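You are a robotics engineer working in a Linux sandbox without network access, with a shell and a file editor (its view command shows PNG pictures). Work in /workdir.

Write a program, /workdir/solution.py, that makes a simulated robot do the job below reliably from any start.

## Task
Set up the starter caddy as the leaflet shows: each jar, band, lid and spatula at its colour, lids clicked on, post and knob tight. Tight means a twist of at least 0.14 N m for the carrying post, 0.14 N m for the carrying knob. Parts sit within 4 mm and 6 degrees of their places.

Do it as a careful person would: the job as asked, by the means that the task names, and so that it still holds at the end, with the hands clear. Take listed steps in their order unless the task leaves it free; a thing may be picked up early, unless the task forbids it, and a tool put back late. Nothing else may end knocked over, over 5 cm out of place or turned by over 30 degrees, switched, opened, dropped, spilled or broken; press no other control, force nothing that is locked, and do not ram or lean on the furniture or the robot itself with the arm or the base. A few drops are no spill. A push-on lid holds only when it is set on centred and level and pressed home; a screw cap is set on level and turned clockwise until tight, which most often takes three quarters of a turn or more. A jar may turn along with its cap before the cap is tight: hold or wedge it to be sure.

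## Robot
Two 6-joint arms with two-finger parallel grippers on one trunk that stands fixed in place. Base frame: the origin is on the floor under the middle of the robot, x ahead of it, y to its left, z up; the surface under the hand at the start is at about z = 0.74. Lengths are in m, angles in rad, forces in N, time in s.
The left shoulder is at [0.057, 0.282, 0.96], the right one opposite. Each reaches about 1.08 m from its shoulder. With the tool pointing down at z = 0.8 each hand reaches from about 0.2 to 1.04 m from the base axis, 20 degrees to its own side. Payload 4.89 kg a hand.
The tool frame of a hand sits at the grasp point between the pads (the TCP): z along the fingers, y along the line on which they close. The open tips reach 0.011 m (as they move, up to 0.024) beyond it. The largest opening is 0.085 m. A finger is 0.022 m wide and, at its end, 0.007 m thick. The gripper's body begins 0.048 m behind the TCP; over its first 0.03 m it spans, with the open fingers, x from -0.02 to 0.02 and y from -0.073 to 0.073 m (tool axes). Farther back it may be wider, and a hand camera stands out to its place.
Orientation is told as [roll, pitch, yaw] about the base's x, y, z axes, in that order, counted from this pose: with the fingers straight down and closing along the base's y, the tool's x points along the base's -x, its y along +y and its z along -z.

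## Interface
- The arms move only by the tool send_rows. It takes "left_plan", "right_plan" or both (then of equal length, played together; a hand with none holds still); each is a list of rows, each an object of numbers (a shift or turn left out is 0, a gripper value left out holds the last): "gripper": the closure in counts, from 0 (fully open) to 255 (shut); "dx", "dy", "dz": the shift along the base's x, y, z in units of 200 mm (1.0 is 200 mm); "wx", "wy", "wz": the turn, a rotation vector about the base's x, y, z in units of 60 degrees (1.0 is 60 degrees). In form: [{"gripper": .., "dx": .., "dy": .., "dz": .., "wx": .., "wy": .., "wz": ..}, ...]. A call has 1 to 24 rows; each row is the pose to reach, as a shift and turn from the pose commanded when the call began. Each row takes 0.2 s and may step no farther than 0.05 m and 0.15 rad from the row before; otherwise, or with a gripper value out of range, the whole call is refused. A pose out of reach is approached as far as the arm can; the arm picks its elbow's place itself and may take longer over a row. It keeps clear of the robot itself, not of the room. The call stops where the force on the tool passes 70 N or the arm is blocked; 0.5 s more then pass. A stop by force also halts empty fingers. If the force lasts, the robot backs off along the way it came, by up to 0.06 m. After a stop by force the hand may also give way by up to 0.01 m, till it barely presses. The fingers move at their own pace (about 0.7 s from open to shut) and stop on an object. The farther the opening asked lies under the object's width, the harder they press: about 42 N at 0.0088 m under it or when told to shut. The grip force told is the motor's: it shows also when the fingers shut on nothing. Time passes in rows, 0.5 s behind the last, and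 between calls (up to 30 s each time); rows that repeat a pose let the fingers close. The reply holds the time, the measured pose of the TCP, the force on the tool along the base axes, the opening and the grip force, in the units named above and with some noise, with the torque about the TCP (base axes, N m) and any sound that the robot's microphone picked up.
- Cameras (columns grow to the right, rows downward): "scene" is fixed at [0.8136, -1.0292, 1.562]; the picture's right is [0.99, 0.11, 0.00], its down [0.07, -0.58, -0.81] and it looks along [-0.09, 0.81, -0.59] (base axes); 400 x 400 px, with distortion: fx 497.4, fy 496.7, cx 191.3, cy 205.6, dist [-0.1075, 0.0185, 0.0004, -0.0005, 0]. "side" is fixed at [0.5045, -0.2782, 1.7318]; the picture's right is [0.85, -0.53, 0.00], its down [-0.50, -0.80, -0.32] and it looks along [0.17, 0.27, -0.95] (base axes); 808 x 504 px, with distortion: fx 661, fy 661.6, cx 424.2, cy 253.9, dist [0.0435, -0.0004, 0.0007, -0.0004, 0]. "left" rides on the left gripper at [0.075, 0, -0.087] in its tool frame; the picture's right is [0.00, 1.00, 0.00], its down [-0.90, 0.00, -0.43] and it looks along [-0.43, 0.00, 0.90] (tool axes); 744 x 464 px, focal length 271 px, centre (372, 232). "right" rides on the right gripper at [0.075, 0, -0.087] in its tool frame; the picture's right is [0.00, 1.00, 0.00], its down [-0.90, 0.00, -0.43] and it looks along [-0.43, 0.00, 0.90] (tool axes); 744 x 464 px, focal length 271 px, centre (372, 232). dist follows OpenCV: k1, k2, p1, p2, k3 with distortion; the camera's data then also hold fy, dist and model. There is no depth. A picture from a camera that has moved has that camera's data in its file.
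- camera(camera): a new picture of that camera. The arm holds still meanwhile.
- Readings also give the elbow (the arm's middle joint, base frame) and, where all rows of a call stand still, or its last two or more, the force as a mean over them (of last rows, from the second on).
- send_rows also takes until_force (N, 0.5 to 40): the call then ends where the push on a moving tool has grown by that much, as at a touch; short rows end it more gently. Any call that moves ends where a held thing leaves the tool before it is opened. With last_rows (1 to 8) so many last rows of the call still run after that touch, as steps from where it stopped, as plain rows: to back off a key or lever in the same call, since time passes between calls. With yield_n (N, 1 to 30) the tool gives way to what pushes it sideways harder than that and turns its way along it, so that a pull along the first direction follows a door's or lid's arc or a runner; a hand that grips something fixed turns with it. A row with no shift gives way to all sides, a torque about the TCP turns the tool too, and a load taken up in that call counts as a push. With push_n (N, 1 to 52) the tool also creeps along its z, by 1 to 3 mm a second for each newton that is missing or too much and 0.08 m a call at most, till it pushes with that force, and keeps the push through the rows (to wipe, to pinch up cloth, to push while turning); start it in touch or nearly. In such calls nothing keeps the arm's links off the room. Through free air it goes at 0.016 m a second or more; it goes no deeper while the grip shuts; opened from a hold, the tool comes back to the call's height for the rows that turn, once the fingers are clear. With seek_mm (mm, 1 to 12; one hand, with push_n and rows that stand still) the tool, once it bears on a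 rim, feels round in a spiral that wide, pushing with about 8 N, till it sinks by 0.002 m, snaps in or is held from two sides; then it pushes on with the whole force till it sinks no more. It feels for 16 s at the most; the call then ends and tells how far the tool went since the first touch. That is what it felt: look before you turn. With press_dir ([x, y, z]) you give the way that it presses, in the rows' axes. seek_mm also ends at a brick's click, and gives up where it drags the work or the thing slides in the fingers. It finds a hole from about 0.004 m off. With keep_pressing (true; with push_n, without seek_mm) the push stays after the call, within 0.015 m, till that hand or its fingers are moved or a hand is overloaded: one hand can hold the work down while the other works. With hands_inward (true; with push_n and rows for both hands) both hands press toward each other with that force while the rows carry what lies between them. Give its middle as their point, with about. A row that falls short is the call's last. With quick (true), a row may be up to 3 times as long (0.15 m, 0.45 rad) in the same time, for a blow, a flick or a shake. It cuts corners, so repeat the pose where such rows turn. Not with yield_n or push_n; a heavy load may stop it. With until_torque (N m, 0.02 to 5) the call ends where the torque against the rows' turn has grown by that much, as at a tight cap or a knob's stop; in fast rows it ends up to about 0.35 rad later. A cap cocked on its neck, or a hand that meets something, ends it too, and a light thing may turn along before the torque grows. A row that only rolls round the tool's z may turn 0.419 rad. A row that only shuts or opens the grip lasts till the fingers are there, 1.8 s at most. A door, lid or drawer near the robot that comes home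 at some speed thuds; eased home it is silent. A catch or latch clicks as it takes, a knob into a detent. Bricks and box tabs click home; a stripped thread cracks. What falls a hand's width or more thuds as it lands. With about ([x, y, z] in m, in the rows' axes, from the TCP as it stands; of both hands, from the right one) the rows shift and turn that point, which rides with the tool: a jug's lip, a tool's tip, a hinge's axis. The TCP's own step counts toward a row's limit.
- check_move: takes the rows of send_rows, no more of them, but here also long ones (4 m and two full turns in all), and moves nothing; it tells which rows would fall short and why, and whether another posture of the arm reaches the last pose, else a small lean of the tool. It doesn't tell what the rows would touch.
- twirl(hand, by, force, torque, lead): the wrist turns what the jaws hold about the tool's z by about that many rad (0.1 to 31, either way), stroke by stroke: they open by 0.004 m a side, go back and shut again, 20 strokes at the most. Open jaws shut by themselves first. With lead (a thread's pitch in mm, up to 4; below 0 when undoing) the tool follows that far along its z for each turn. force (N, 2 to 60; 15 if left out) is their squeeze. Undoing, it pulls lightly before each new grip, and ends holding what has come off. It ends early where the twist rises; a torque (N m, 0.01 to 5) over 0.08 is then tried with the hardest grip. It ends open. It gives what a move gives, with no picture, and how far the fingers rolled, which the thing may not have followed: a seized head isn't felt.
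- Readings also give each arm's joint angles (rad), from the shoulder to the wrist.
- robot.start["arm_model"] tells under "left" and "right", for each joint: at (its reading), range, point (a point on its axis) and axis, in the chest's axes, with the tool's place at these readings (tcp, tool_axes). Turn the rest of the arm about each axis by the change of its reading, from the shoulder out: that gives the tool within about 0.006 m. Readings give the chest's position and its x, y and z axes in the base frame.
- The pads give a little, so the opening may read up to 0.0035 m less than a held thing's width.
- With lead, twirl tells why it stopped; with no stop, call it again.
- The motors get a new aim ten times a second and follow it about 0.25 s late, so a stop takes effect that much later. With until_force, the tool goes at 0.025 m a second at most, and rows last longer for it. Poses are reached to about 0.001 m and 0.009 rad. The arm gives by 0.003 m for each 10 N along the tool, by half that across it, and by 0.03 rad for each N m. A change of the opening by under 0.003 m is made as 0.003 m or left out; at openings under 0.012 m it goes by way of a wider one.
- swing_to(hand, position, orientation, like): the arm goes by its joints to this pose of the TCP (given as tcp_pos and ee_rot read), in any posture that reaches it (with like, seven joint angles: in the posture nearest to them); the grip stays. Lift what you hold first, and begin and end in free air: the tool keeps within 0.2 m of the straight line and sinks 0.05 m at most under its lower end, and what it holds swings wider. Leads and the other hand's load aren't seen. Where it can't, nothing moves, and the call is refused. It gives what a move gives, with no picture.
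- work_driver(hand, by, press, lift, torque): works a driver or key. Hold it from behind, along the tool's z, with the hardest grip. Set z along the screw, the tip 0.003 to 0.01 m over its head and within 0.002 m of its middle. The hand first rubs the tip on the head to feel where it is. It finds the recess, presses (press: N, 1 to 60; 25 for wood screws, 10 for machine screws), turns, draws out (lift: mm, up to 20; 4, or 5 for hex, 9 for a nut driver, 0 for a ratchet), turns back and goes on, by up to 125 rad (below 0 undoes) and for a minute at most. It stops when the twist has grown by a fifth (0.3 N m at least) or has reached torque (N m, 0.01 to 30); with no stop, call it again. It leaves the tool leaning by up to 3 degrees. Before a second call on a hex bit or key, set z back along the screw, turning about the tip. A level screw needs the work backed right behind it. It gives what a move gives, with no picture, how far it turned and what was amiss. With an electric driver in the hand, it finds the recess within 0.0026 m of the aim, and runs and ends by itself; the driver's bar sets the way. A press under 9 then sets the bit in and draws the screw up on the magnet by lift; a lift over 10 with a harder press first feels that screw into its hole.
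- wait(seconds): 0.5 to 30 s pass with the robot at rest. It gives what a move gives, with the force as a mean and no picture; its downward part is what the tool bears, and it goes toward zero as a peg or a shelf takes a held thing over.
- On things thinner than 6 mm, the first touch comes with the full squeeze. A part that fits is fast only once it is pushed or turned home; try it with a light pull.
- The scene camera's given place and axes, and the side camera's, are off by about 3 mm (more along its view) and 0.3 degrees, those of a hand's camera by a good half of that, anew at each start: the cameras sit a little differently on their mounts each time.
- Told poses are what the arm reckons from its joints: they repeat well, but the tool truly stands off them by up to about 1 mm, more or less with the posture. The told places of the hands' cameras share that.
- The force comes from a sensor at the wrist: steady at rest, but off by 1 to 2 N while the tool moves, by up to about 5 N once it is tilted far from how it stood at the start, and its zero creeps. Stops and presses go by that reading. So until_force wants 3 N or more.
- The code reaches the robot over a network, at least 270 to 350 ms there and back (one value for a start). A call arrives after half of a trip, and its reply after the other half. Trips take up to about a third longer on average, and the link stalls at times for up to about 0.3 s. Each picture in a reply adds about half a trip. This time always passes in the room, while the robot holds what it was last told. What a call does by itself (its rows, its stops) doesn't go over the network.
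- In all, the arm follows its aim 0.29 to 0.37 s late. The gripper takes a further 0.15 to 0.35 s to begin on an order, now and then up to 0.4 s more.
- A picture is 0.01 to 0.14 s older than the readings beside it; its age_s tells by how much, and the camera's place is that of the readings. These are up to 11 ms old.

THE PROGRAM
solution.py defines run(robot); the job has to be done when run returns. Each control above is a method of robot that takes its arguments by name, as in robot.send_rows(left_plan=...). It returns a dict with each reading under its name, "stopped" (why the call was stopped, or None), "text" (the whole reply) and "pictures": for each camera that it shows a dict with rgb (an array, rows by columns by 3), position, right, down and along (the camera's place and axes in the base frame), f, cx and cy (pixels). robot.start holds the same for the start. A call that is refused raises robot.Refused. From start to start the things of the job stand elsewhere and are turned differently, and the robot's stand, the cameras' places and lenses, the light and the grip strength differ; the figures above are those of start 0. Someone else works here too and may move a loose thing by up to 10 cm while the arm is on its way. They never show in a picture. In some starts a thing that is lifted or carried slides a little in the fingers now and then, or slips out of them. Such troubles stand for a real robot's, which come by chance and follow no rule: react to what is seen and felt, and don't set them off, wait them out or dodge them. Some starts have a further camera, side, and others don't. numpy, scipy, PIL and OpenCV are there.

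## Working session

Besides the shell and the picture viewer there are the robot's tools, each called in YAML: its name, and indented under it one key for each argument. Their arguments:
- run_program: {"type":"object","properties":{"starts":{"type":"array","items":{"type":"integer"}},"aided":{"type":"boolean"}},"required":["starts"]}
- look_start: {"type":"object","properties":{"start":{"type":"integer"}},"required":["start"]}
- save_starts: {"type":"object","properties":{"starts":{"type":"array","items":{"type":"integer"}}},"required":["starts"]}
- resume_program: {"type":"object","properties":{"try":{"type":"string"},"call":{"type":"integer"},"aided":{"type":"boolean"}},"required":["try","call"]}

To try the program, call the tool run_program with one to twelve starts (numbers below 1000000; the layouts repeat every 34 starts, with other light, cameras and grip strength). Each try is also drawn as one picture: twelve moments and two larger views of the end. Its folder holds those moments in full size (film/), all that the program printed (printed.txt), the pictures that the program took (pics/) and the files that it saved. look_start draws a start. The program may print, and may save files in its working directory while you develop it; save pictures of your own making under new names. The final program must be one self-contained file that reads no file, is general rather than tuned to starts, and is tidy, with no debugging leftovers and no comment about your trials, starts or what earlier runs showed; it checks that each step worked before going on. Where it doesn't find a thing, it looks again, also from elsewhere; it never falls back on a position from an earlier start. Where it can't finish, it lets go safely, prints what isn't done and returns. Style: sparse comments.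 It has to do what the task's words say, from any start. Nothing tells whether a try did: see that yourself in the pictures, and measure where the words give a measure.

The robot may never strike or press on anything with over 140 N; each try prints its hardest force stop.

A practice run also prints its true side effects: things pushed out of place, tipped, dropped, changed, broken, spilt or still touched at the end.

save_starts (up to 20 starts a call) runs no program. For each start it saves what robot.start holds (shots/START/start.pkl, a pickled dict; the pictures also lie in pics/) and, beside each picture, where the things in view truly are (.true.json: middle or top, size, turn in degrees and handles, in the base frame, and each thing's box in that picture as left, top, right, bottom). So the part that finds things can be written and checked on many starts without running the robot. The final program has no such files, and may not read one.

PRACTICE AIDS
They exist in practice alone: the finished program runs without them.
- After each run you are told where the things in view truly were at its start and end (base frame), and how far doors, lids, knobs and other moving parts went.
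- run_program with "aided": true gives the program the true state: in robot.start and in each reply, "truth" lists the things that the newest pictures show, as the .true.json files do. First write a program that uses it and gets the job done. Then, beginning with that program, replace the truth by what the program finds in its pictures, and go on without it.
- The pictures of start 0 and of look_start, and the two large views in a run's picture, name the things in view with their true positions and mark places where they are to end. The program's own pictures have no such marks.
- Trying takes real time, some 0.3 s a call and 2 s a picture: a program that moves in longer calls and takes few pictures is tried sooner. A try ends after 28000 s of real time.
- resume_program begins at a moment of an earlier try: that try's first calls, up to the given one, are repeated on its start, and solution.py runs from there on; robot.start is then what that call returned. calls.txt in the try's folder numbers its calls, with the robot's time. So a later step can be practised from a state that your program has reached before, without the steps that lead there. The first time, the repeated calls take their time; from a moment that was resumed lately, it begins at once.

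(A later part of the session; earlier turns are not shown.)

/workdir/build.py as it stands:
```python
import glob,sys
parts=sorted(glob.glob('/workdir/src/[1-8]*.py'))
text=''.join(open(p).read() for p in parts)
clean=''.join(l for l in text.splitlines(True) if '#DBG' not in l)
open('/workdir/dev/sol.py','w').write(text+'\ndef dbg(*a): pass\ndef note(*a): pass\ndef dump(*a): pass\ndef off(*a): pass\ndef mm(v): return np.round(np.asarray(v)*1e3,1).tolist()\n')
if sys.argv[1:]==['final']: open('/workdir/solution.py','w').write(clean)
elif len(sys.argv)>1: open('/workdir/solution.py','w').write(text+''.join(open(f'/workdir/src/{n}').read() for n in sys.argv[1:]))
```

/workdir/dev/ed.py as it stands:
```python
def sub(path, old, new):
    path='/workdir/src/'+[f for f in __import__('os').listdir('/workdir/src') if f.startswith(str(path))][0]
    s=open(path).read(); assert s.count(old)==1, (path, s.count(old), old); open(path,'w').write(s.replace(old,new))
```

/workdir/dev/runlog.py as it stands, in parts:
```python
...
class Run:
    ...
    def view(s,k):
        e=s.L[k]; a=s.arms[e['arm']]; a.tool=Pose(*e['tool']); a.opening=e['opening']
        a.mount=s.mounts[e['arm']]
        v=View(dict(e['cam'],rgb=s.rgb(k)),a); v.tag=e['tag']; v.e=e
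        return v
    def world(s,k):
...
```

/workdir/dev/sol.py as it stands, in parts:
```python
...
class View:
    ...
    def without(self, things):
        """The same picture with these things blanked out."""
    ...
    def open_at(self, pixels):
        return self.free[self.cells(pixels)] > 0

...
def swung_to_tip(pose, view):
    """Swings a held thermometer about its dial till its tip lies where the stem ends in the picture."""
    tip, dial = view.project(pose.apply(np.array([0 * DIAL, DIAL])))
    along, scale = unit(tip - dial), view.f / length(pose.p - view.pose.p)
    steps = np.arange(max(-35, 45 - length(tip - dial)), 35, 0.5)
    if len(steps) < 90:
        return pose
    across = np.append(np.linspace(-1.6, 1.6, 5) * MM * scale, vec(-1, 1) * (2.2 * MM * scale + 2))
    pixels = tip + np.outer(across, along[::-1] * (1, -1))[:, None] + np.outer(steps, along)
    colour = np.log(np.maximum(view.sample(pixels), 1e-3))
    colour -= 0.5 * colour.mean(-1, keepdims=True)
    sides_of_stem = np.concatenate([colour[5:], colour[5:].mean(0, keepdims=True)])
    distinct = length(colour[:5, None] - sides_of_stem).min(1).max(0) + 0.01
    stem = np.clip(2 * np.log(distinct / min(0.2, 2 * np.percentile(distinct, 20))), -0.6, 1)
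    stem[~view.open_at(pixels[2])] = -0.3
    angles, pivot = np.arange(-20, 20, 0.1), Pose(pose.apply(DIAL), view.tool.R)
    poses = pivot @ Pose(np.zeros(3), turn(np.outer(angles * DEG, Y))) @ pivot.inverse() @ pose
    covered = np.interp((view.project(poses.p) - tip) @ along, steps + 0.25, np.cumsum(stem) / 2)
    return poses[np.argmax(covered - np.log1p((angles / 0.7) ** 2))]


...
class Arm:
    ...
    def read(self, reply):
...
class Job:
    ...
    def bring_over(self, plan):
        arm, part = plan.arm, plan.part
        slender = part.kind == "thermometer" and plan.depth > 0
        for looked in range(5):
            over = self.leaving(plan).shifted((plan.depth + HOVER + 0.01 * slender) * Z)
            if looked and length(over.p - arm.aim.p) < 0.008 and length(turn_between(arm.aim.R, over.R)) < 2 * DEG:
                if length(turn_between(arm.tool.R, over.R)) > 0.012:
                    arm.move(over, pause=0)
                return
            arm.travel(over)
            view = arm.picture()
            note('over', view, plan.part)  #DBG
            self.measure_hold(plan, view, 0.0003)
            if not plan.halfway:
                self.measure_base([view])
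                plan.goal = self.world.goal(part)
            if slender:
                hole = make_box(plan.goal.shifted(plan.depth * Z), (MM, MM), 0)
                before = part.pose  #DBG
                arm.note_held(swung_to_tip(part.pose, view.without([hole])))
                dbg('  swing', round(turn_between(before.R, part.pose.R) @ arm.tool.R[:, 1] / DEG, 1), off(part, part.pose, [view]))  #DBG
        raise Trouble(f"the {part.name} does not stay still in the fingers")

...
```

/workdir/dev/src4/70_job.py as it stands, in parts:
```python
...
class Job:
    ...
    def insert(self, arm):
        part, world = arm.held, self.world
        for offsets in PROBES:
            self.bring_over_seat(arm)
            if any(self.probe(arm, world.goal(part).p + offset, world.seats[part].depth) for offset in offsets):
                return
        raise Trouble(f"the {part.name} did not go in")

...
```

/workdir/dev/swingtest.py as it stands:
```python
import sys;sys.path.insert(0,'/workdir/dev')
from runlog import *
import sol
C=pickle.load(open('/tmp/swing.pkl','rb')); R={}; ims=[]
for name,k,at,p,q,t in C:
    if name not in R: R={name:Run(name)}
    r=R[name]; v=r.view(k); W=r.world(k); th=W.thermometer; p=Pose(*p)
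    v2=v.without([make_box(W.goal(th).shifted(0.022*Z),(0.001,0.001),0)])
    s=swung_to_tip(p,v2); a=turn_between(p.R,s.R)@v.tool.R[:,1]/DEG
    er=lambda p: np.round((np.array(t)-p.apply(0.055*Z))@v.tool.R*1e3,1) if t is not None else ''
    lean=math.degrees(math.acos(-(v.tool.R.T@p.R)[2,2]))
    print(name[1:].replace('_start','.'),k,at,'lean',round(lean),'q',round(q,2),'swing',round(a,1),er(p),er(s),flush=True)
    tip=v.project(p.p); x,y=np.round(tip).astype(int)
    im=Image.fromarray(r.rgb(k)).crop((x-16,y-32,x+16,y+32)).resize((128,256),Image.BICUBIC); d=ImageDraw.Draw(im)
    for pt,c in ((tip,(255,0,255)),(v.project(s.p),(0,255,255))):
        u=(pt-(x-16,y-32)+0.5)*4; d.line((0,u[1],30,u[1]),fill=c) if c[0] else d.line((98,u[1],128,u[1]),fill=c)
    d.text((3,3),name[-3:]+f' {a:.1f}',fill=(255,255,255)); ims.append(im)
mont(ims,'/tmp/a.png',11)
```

```bash
cd /workdir; cat src/10_base.py src/30_parts.py; python build.py; python build.py 90_debug.py; ls -la /tmp/swing.pkl
```

```text
"""Sets up the starter caddy: post, knob, jars, bands, lids, spatulas, pen and thermometer."""
import contextlib
import copy
import functools
import itertools
import math

import cv2
import numpy as np
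from scipy.ndimage import maximum_filter, uniform_filter
from scipy.spatial.transform import Rotation

MM = 0.001
DEG = math.pi / 180
X, Y, Z = np.eye(3)
DOWN = np.diag([-1.0, 1.0, -1.0])
TABLE = 0.74
COLOURS = ("blue", "green", "yellow", "red")


class Trouble(Exception):
    """A step did not go as planned."""


class Hopeless(Trouble):
    """Trying the step again at once would not help."""


class GiveUp(Exception):
    """The job cannot go on."""


class Lost(Trouble):
    """A part is not where it was thought to be."""

    def __init__(self, part, how):
        super().__init__(f"the {part.name} {how}")
        self.part = part


# ---------------------------------------------------------------- geometry

def vec(*values):
    return np.array(values, float)


def length(v):
    return np.sqrt(np.einsum("...i,...i->...", v, v))


def unit(v):
    return v / (length(v)[..., None] + 1e-12)


def dot(a, b):
    return np.einsum("...i,...i->...", a, b)


def turn(vector):
    return Rotation.from_rotvec(vector).as_matrix()


def turn_between(a, b):
    return Rotation.from_matrix(b @ np.swapaxes(a, -1, -2)).as_rotvec()


def spin(angle):
    return turn(np.multiply.outer(angle, Z))


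def pointing(yaw, lean=0.0):
    """Tool axes: fingers down, leaning by `lean` toward the heading `yaw`."""
    return spin(yaw) @ turn(np.multiply.outer(-lean, Y)) @ DOWN


def align(a, b):
    """The shortest rotation that takes direction a to direction b."""
    axis = np.cross(a, b)
    return turn(unit(axis) * math.atan2(length(axis), dot(a, b)))


def heading(v):
    return np.arctan2(v[..., 1], v[..., 0])


def wrap(angle):
    return (angle + math.pi) % (2 * math.pi) - math.pi


def ramp(value, low, high):
    return np.clip((value - low) / (high - low), 0, 1)


class Pose:
    """A place and axes, or a stack of them."""

    def __init__(self, p, R=np.eye(3)):
        self.p, self.R = np.array(p, float), np.array(R, float)

    def __matmul__(self, other):
        return Pose(self.p + np.einsum("...ij,...j->...i", self.R, other.p), self.R @ other.R)

    def __getitem__(self, index):
        shape = np.broadcast_shapes(self.p.shape[:-1], self.R.shape[:-2])
        return Pose(np.broadcast_to(self.p, shape + (3,))[index], np.broadcast_to(self.R, shape + (3, 3))[index])

    def inverse(self):
        back = np.swapaxes(self.R, -1, -2)
        return Pose(-np.einsum("...ij,...j->...i", back, self.p), back)

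    def apply(self, points):
        points = np.asarray(points, float)
        if points.ndim == 1:
            return self.p + self.R @ points
        return self.p[..., None, :] + points @ np.swapaxes(self.R, -1, -2)

    def shifted(self, by):
        return Pose(self.p + by, self.R)

    def nudged(self, six):
        return self @ Pose(six[:3], turn(six[3:]))

    @staticmethod
    def stack(poses):
        return Pose([q.p for q in poses], [q.R for q in poses])


def adjust(residuals, spread, start, scale, rounds=3):
    """Robust least squares for parameters that are expected within `spread` of zero."""
    x = np.array(start, float)
    free = np.flatnonzero(spread)
    prior = 1 / spread[free] ** 2
    for _ in range(rounds):
        r = residuals(x)
        J = np.stack([(residuals(x + 1e-5 * np.eye(len(x))[k]) - r) / 1e-5 for k in free], 1)
        weight = 1 / (1 + (r / scale) ** 2) ** 2 / max(scale, 0.7) ** 2
        x[free] -= np.linalg.solve(J.T * weight @ J + np.diag(prior), J.T * weight @ r + prior * x[free])
    return x


# ---------------------------------------------------------------- the robot's body

def tip_reach(opening):
    return math.sqrt(0.05715 ** 2 - (opening / 2 - 0.0049) ** 2) - 0.032


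def finger_spheres(opening):
    """Rows of x, y, z, radius in the tool frame; the pads come first."""
    half, tip = opening / 2, tip_reach(opening)
    rows = [(x, half + 0.0035, tip - back, 0.0042) for x in (-0.0075, 0, 0.0075) for back in (0.004, 0.012, 0.022, 0.033)]
    links = [((half + 0.008, tip - 0.024, 0.006), (half + 0.021, tip - 0.046, 0.011), 0.005),
             ((half + 0.021, tip - 0.046, 0.011), (0.060, -0.088, 0.012), 0.002),
             ((half + 0.007, tip - 0.047, 0.007), (0.013, -0.085, 0.008), 0.012)]
    for first, last, wide in links:
        rows += [(x, *row) for row in np.linspace(first, last, 4) for x in (-wide, wide)]
    rows = np.array(rows)
    return np.stack([rows, rows * (1, -1, 1, 1)], 1).reshape(-1, 4)


PADS = 24
PALM = np.array([(0, y, -0.068, 0.020) for y in (-0.02, 0, 0.02)]
                + [(0.024 * math.cos(a), 0.024 * math.sin(a), -0.093, 0.015) for a in np.arange(8) * math.pi / 4])
WRIST = np.array([(0, 0, -0.12, 0.04), (0, 0, -0.15, 0.04), (0, 0, -0.18, 0.043), (0, 0, -0.21, 0.05),
                  (0.082, 0, -0.098, 0.02), (0.058, 0, -0.11, 0.018)]
                 + [(-0.044, y, z, 0.017) for y in (-0.01, 0.01) for z in (-0.092, -0.114)])


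def hand_spheres(opening):
    return np.vstack([finger_spheres(opening), PALM, WRIST])


class Links:
    """Closed-form kinematics of one arm, with the elbow up."""
    UPPER, FORE, OFFSET, WRIST, HAND = 0.425, 0.392, 0.134, 0.1, 0.242
    RADII = vec(0.062, 0.06, 0.062, 0.06, 0.06, 0.05, 0.05, 0.05, 0.055)

    def __init__(self, start, name):
        self.side = 1 if name == "left" else -1
        self.shoulder = np.array(start["chest position"]) + start["arm_model"][name]["point"][0]

    def solve(self, tool):
        """Spare reach, wrist roll, wrist bend and the centres of spheres along the arm."""
        along = tool.R[..., 2]
        centre = tool.p - self.HAND * along
        offset = centre - self.shoulder
        pan = heading(offset) + self.side * np.arcsin(np.minimum(1, self.OFFSET / length(offset[..., :2])))
        across = spin(pan)[..., 1]
        along = np.broadcast_to(along, across.shape)
        axis = unit(np.cross(along, across))
        roll = np.arctan2(dot(np.cross(axis, -tool.R[..., 0]), along), dot(axis, -tool.R[..., 0]))
        knuckle = centre - self.WRIST * axis
        wrist = knuckle + self.side * self.OFFSET * across
        line = wrist - self.shoulder
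        span = length(line)
        foot = np.minimum((span ** 2 + self.UPPER ** 2 - self.FORE ** 2) / (2 * span), self.UPPER)
        elbow = (self.shoulder + unit(line) * foot[..., None]
                 + np.cross(unit(line), across) * np.sqrt(self.UPPER ** 2 - foot ** 2)[..., None])
        spheres = [centre, centre - 0.04 * axis, knuckle, (knuckle + wrist) / 2, wrist]
        spheres += [wrist + (elbow - wrist) * share for share in (0.15, 0.3, 0.45, 0.65)]
        bend = np.maximum(np.abs(np.arcsin(dot(along, across))), -np.arcsin(axis[..., 2]))
        return self.UPPER + self.FORE - span, roll, bend, np.stack(spheres, -2)


# ---------------------------------------------------------------- the kit
# Each thing has its origin at its foot and z along its axis.

BASE_TOP, FLOOR_OF_WELLS, FLOOR_OF_HOLES, RACK_TOP = 0.028, 0.01, 0.006, 0.032
CORNERS = {"blue": vec(1, -1), "green": vec(-1, -1), "yellow": vec(1, 1), "red": vec(-1, 1)}
WELL, SPATULA_HOLE, PEN_HOLE, THERMOMETER_HOLE = vec(0.05, 0.042), vec(0.103, 0.042), vec(0, 0.062), vec(0, -0.062)
LABEL, LABEL_SIZE = vec(0.068, 0.079), vec(0.044, 0.0065)
KNOB_PROFILE = np.array([(16.9, 2.8), (17, 21), (16.6, 22.5), (14.8, 25.3), (12.7, 28.1), (6, 31.5)]) * MM
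DIAL = 0.105 * Z
LEAN_OF_LEAFLETS = 30 * DEG


class Part:
    """A thing with its looks, its solid form as (radius or half sizes, low, high) rows, and its last known pose."""

    def __init__(self, kind, colour, solids, outlines, clue=None):
        self.kind, self.colour, self.solids, self.outlines, self.clue = kind, colour, solids, outlines, clue
        self.name = f"{colour} {kind}" if colour else kind
        self.height = max(high for _, _, high in solids)
        self.radius = max(np.max(size) for size, _, _ in solids)
        self.extent = max(math.hypot(np.linalg.norm(size), max(-low, high)) for size, low, high in solids)
        self.pose = None

    @property
    def middle(self):
        return self.pose.apply(self.height / 2 * Z)

    def corners(self, margin):
        for size, low, high in self.solids:
            outline = (np.add(size, margin) * list(CORNERS.values()) if np.ndim(size)
                       else (size + margin) * radial(math.pi * spaced(12))[:, :2])
            yield np.array([(x, y, z) for x, y in outline for z in (low, high + margin / 2)])

    def spheres(self):
        rows = []
        for size, low, high in self.solids:
            wide = np.max(size)
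            r = min(wide, 0.0055)
            circle = (wide - r) * radial(math.pi * spaced(1 if wide == r else 4 if wide < 0.012 else 10))
            rows += [(x, y, z, r) for z in np.linspace(low + r, high - r, 1 + int((high - low) / 0.014)) for x, y, _ in circle]
        return np.array(rows)

    def distance(self, points):
        local = (points - self.pose.p) @ self.pose.R
        best = np.inf
        for size, low, high in self.solids:
            up = np.abs(local[..., 2] - (low + high) / 2) - (high - low) / 2
            if np.ndim(size):
                gaps = np.abs(local[..., :2]) - size
                out = length(np.maximum(gaps, 0)) + np.minimum(gaps.max(-1), 0)
            else:
                out = length(local[..., :2]) - size
            best = np.minimum(best, np.hypot(np.maximum(out, 0), np.maximum(up, 0)) + np.minimum(np.maximum(out, up), 0))
        return best


def cylinder(radius, low, high, count=12):
    return [ring(radius, low, "foot", count=count), ring(radius, high, "top", count=count), sides(radius, low, high, 2)]


def shaft_end(radius):
    return Outline([ring(radius, 0, "foot", count=6, span=0.6), sides(radius, 0.003, 0.025, 4)], None, weight=0)


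def make_base():
    labels = [Outline([block((*(s * LABEL - LABEL_SIZE), BASE_TOP), (*(s * LABEL + LABEL_SIZE), BASE_TOP), (8, 2, 0), flat=True)], colour)
              for colour, s in CORNERS.items()]
    wells = [ring(0.0272, BASE_TOP, at=s * WELL, count=20) for s in CORNERS.values()]
    holes = [ring(0.006, BASE_TOP, at=s * SPATULA_HOLE, count=10) for s in CORNERS.values()]
    holes += [ring(0.007, BASE_TOP, at=PEN_HOLE, count=10), ring(0.003, BASE_TOP, at=THERMOMETER_HOLE, count=6)]
    rim = block((-0.12, -0.088, 0), (0.12, 0.088, BASE_TOP), (10, 8, 0), span=0.95)
    return Part("base", None, [((0.12, 0.088), 0, BASE_TOP), (0.004, 0, 0.04)],
                labels + [Outline([rim], None, "plain"), Outline(wells, None, weight=0), Outline(holes, None, weight=0)])


def make_box(pose, size, height):
    box = Part("box", None, [(size, 0, height)], [])
    box.pose = pose
    return box


def make_rack():
    rim = block((-0.028, -0.152, 0), (0.028, 0.152, RACK_TOP), (4, 14, 1), span=0.9)
    return Part("rack", None, [((0.028, 0.152), 0, RACK_TOP)], [Outline([rim], "brown", "plain")])


def make_leaflet():
    discs = [Outline([ring(0.011, 0, at=(0.101, -0.1045) + s * (0.0195, 0.017), count=8)], colour) for colour, s in CORNERS.items()]
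    return Part("leaflet", None, [((0.21, 0.1515), -0.17, 0)], discs)


def make_cup():
    return Part("cup", None, [(0.026, 0, 0.04)], [Outline(cylinder(0.0255, 0.001, 0.039), "green")], ("green", 0.02, 0.05))


def make_jar(colour):
    sleeve = [ring(0.0264, 0.0012, "foot"), sides(0.0264, 0.003, 0.038, 6)]
    return Part("jar", colour, [(0.02625, 0, 0.04), (0.024, 0.04, 0.078)],
                [Outline(sleeve, colour, weight=2), Outline([ring(0.0225, 0.0395, "foot", span=0.8)], None, colour, exact=False),
                 Outline([on_axis(0.045, 0.06, 3)], "dough", "dough")], (colour, 0.012, 0.05))


def make_band(colour):
    hole = [ring(0.0243, 0.0103, "foot", count=8, span=0.6), ring(0.0243, 0.0013, "top", count=8, span=0.6)]
    return Part("band", colour, [(0.029, 0, 0.012)],
                [Outline(cylinder(0.0291, 0.0012, 0.0106), colour), Outline(hole, None, colour)], (colour, 0.006, 0.05))


def make_lid(colour):
    return Part("lid", colour, [(0.0275, 0, 0.016)],
                [Outline(cylinder(0.0274, 0.0004, 0.015), colour, weight=2), Outline([on_axis(0.004, 0.012, 3)], colour, colour)],
                (colour, 0.008, 0.04))


def make_knob():
    return Part("knob", None, [(0.017, 0, 0.032)],
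                [Outline([barrel(KNOB_PROFILE)], "brown", weight=2), Outline([on_axis(0.006, 0.024, 3)], "brown", "brown"),
                 Outline([barrel(KNOB_PROFILE)], "brown", "plain", exact=False)], ("brown", 0.015, 0.025))


def make_post():
    head = [ring(0.011, 0.1239, "top", count=12), ring(0.0034, 0.1357, "top", count=8, span=0.8)]
    return Part("post", None, [(0.011, 0, 0.124), (0.004, 0.124, 0.136)],
                [Outline([on_axis(0.04, 0.11)], "brown", "brown"), Outline([sides(0.011, 0.035, 0.12, 10)], "brown"),
                 Outline(head, None, weight=0.5), shaft_end(0.011)], ("brown", 0.09, 0.015))


def make_spatula(colour):
    blade = [plate((0.0075, 0.0024, 0.092), (0.0103, 0.0024, 0.099), 3), plate((0.0108, 0.0024, 0.102), (0.0108, 0.0024, 0.126), 4),
             plate((0.005, 0.0024, 0.1316), (0, 0.0024, 0.1316), 3)]
    return Part("spatula", colour, [(0.0055, 0, 0.096), ((0.011, 0.003), 0.09, 0.132)],
                [Outline([on_axis(0.1, 0.124)], colour, colour), Outline([on_axis(0.04, 0.08)], "wood", "wood"),
                 Outline(blade, colour, weight=2), Outline([sides(0.0055, 0.03, 0.086, 8)], None, weight=0.5), shaft_end(0.0055)],
                (colour, 0.112, 0.008))


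def make_pen():
    return Part("pen", None, [(0.0065, 0, 0.084), (0.007, 0.084, 0.128)],
                [Outline([on_axis(0.09, 0.118)], "dark", "dark"), Outline([on_axis(0.04, 0.075)], "plain", "plain"),
                 Outline([sides(0.007, 0.088, 0.122, 8), ring(0.0067, 0.1259, "top", count=6)], "dark"),
                 Outline([sides(0.0067, 0.03, 0.078, 8)], None, weight=0.5), shaft_end(0.0067)],
                ("dark", 0.104, 0.008))


def make_thermometer():
    dial = [ring(0.018, 0.1003, "foot", count=14, creased=True), sides(0.018, 0.101, 0.108, 2),
            ring(0.0172, 0.1098, "top", creased=True), under_dial(ring(0.008, 0.095, "foot", count=8, creased=True)),
            under_dial(sides(0.008, 0.0955, 0.0995, 2))]
    return Part("thermometer", None, [(0.0025, 0, 0.1), (0.018, 0.1, 0.11)],
                [Outline([on_axis(0.1, 0.108, 2)], "plain", "plain", 0.5), Outline(dial, None, weight=2),
                 Outline([under_dial(sides(0.0023, 0.03, 0.088, 10))], None),
                 Outline([under_dial(sides(0.0022, 0.008, 0.028, 4))], None, weight=0)],
                ("plain", 0.105, 0.03))


STEM_ON_TABLE = [Outline([on_axis(0.008, 0.085, 8)], "metal", "metal"), Outline([sides(0.011, 0.005, 0.08, 4)], "bare", "bare", 0.5)]
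-rw-r--r-- 1 agent agent 10848 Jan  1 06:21 /tmp/swing.pkl
```

```bash
cd /workdir; time python dev/swingtest.py
```

```text
19.39 130 0.078 lean 53 q 0.89 swing 2.6 [ 0.1  0.3 -3.2] [-1.2  0.3 -1.4]
19.39 140 0.078 lean 52 q 0.94 swing 1.2 [-0.4  0.4 -0.7] [-1.   0.4  0.1]
19.39 149 0.105 lean 0 q 0.85 swing -0.2 [ 0.4 -0.7  0.2] [ 0.6 -0.7  0.2]
19.50 152 0.105 lean 41 q 0.76 swing 0.3 [-1.   0.8  0.9] [-1.2  0.8  1.1]
19.52 189 0.105 lean 45 q 0.74 swing 1.0 [ 0.8  1.  -0.4] [0.1 1.  0.2]
19.59 249 0.105 lean 45 q 0.71 swing -0.3 [ 0.5 -0.4 -0.6] [ 0.7 -0.4 -0.8]
19.59 262 0.105 lean 0 q 0.83 swing -6.6 [ 0.5 -2.4 -0. ] [ 6.2 -2.4  0.3]
19.60 129 0.105 lean 45 q 0.72 swing 5.4 [ 4.4  1.1 -8.8] [ 1.2  1.1 -5.3]
19.67 136 0.105 lean 53 q 0.84 swing 0.9 [ 0.5 -0.6 -0.3] [ 0.  -0.6  0.3]
19.67 150 0.105 lean 1 q 0.86 swing 1.8 [3.  0.1 0. ] [1.5 0.1 0. ]
19.67 160 0.105 lean 1 q 0.85 swing -0.4 [ 0.4 -0.2 -0.1] [ 0.8 -0.2 -0.1]
19.71 153 0.105 lean 41 q 0.74 swing -1.1 [ 0.7 -0.4  0.2] [ 1.4 -0.4 -0.4]
19.72 123 0.078 lean 52 q 0.89 swing 2.8 [0.2 0.8 0.6] [-1.2  0.8  2.5]
19.72 133 0.078 lean 52 q 0.94 swing 2.5 [1.3 0.7 0.9] [-0.   0.7  2.7]
19.72 143 0.105 lean 0 q 0.91 swing 2.0 [ 2.1  1.  -0.6] [ 0.3  1.  -0.6]
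19.79 517 0.105 lean 53 q 0.76 swing 0.5 [-2. -1.  2.] [-2.3 -1.   2.4]
19.96 127 0.105 lean 41 q 0.74 swing 0.1 [-1.1  1.1  0.5] [-1.2  1.1  0.5]
22.110 168 0.105 lean 45 q 0.76 swing 0.5  
22.111 117 0.105 lean 8 q 0.9 swing -0.3  
22.112 123 0.105 lean 8 q 0.88 swing 0.3  
22.113 122 0.105 lean 41 q 0.84 swing 1.2  
22.115 119 0.105 lean 15 q 0.96 swing 0.3  
22.117 166 0.105 lean 45 q 0.83 swing -0.3  
22.118 117 0.105 lean 41 q 0.77 swing 0.6  
22.121 125 0.105 lean 53 q 0.52 swing 0.1  
22.123 184 0.105 lean 8 q 0.91 swing -0.2  
22.125 116 0.105 lean 1 q 0.89 swing -0.3  
22.127 125 0.105 lean 46 q 0.76 swing 0.3  
22.132 117 0.105 lean 1 q 0.86 swing -0.2  
23.136 160 0.105 lean 30 q 0.83 swing 0.6  
23.137 116 0.105 lean 38 q 0.86 swing 0.7  
23.138 116 0.105 lean 0 q 0.89 swing 0.5  
23.139 131 0.105 lean 37 q 0.79 swing 3.1  
23.140 116 0.105 lean 38 q 0.8 swing 0.1  
23.141 124 0.078 lean 53 q 0.8 swing 4.1  
23.142 117 0.105 lean 1 q 0.82 swing -0.3  
23.143 123 0.105 lean 45 q 0.81 swing 10.8  
23.143 134 0.105 lean 45 q 0.81 swing 0.3  
23.153 126 0.105 lean 45 q 0.78 swing 10.6  
23.153 137 0.105 lean 45 q 0.87 swing 10.2  
23.153 148 0.105 lean 45 q 0.89 swing 10.7  
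23.154 126 0.105 lean 45 q 0.87 swing 0.7  
23.165 117 0.105 lean 0 q 0.88 swing 2.6  
real	0m11.455s
user	0m11.242s
sys	0m0.196s
```

View /tmp/a.png

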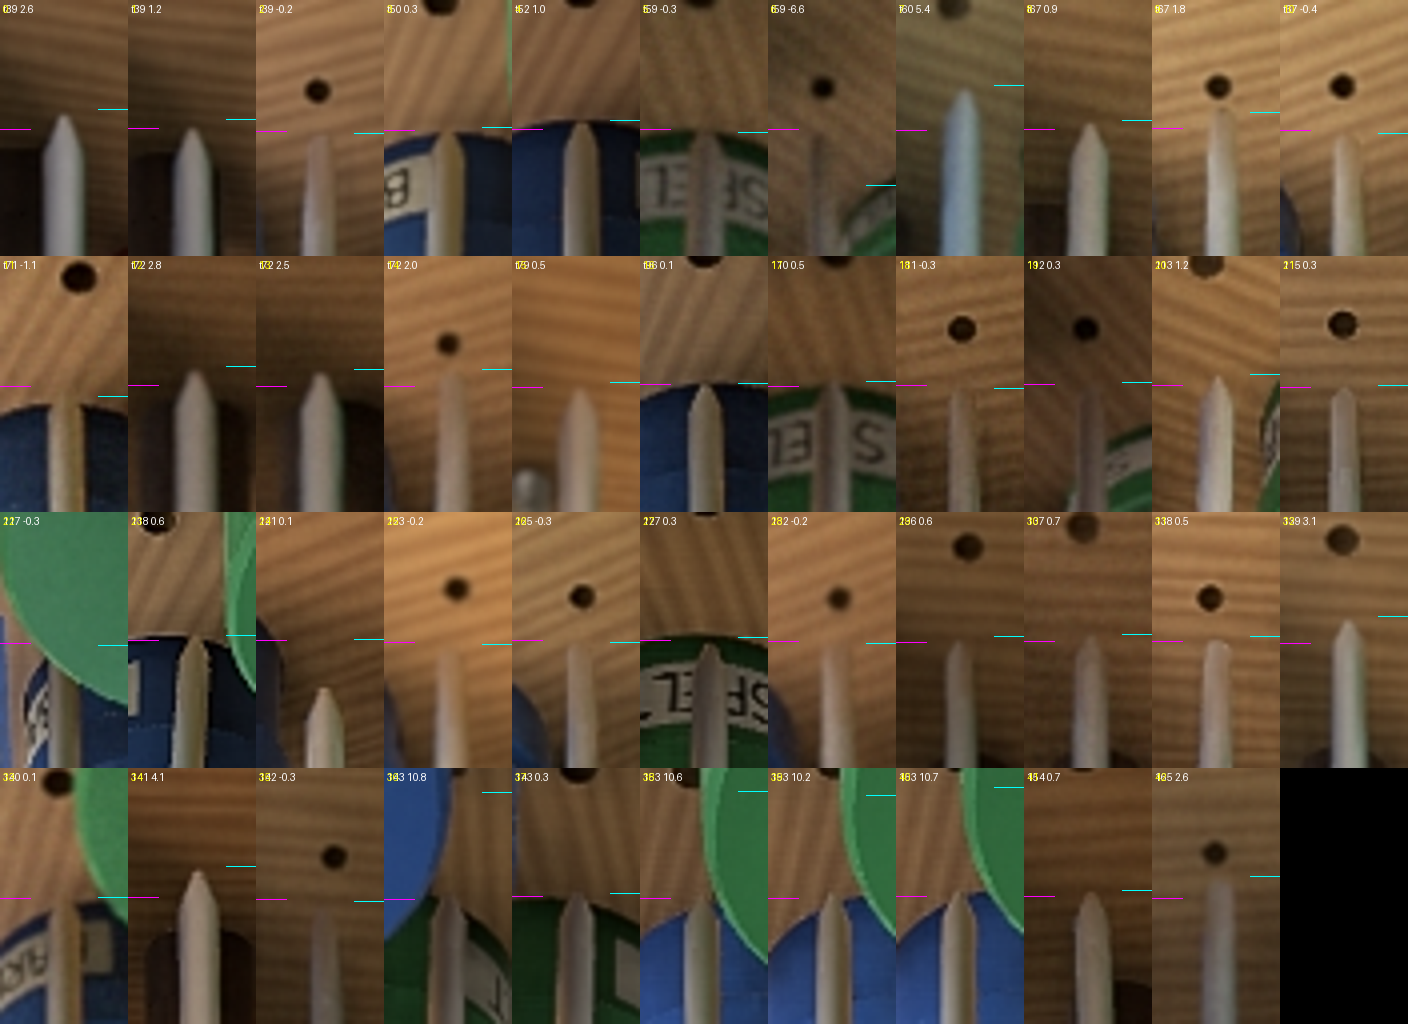

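```bash
cd /workdir; python - <<'E'
import sys; sys.path.insert(0,'dev')
from ed import sub
sub(35,"""    stem[~view.open_at(pixels[2])] = -0.3
    angles, pivot = np.arange(-20, 20, 0.1),""","""    stem *= view.open_at(pixels[:5]).all(0)
    angles, pivot = np.arange(-5.5, 5.5, 0.1),""")
sub(70,"view.without([hole])))","view.without([hole, *filter(self.finished, self.world.lids)])))")
s=open('dev/swingtest.py').read()
s=s.replace("(0.001,0.001),0)])","(0.001,0.001),0)]+[l for l in W.lids if l in W.seated])")
open('dev/swingtest.py','w').write(s)
E
python build.py; python dev/swingtest.py | awk '{print $1,$2,$5,$9}' | column -c 200
```

```text
bash: column: command not found
```

```bash
cd /workdir; python dev/swingtest.py | awk '{print $1,$2,$5,$9}' | paste - - - - -
```

```text
19.39 130 53 2.6	19.39 140 52 1.2	19.39 149 0 -0.2	19.50 152 41 0.3	19.52 189 45 1.0
19.59 249 45 -0.3	19.59 262 0 -0.1	19.60 129 45 5.4	19.67 136 53 0.9	19.67 150 1 1.8
19.67 160 1 -0.4	19.71 153 41 -1.1	19.72 123 52 2.8	19.72 133 52 2.5	19.72 143 0 1.6
19.79 517 53 0.5	19.96 127 41 0.1	22.110 168 45 0.5	22.111 117 8 -0.3	22.112 123 8 0.3
22.113 122 41 1.2	22.115 119 15 0.3	22.117 166 45 -0.0	22.118 117 41 0.6	22.121 125 53 0.1
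22.123 184 8 -0.2	22.125 116 1 -0.3	22.127 125 46 0.3	22.132 117 1 -0.2	23.136 160 30 0.6
23.137 116 38 0.7	23.138 116 0 0.5	23.139 131 37 3.1	23.140 116 38 -0.0	23.141 124 53 4.1
23.142 117 1 -0.3	23.143 123 45 -0.0	23.143 134 45 0.3	23.153 126 45 -0.0	23.153 137 45 -0.0
23.153 148 45 -0.0	23.154 126 45 0.7	23.165 117 0 2.6		
```

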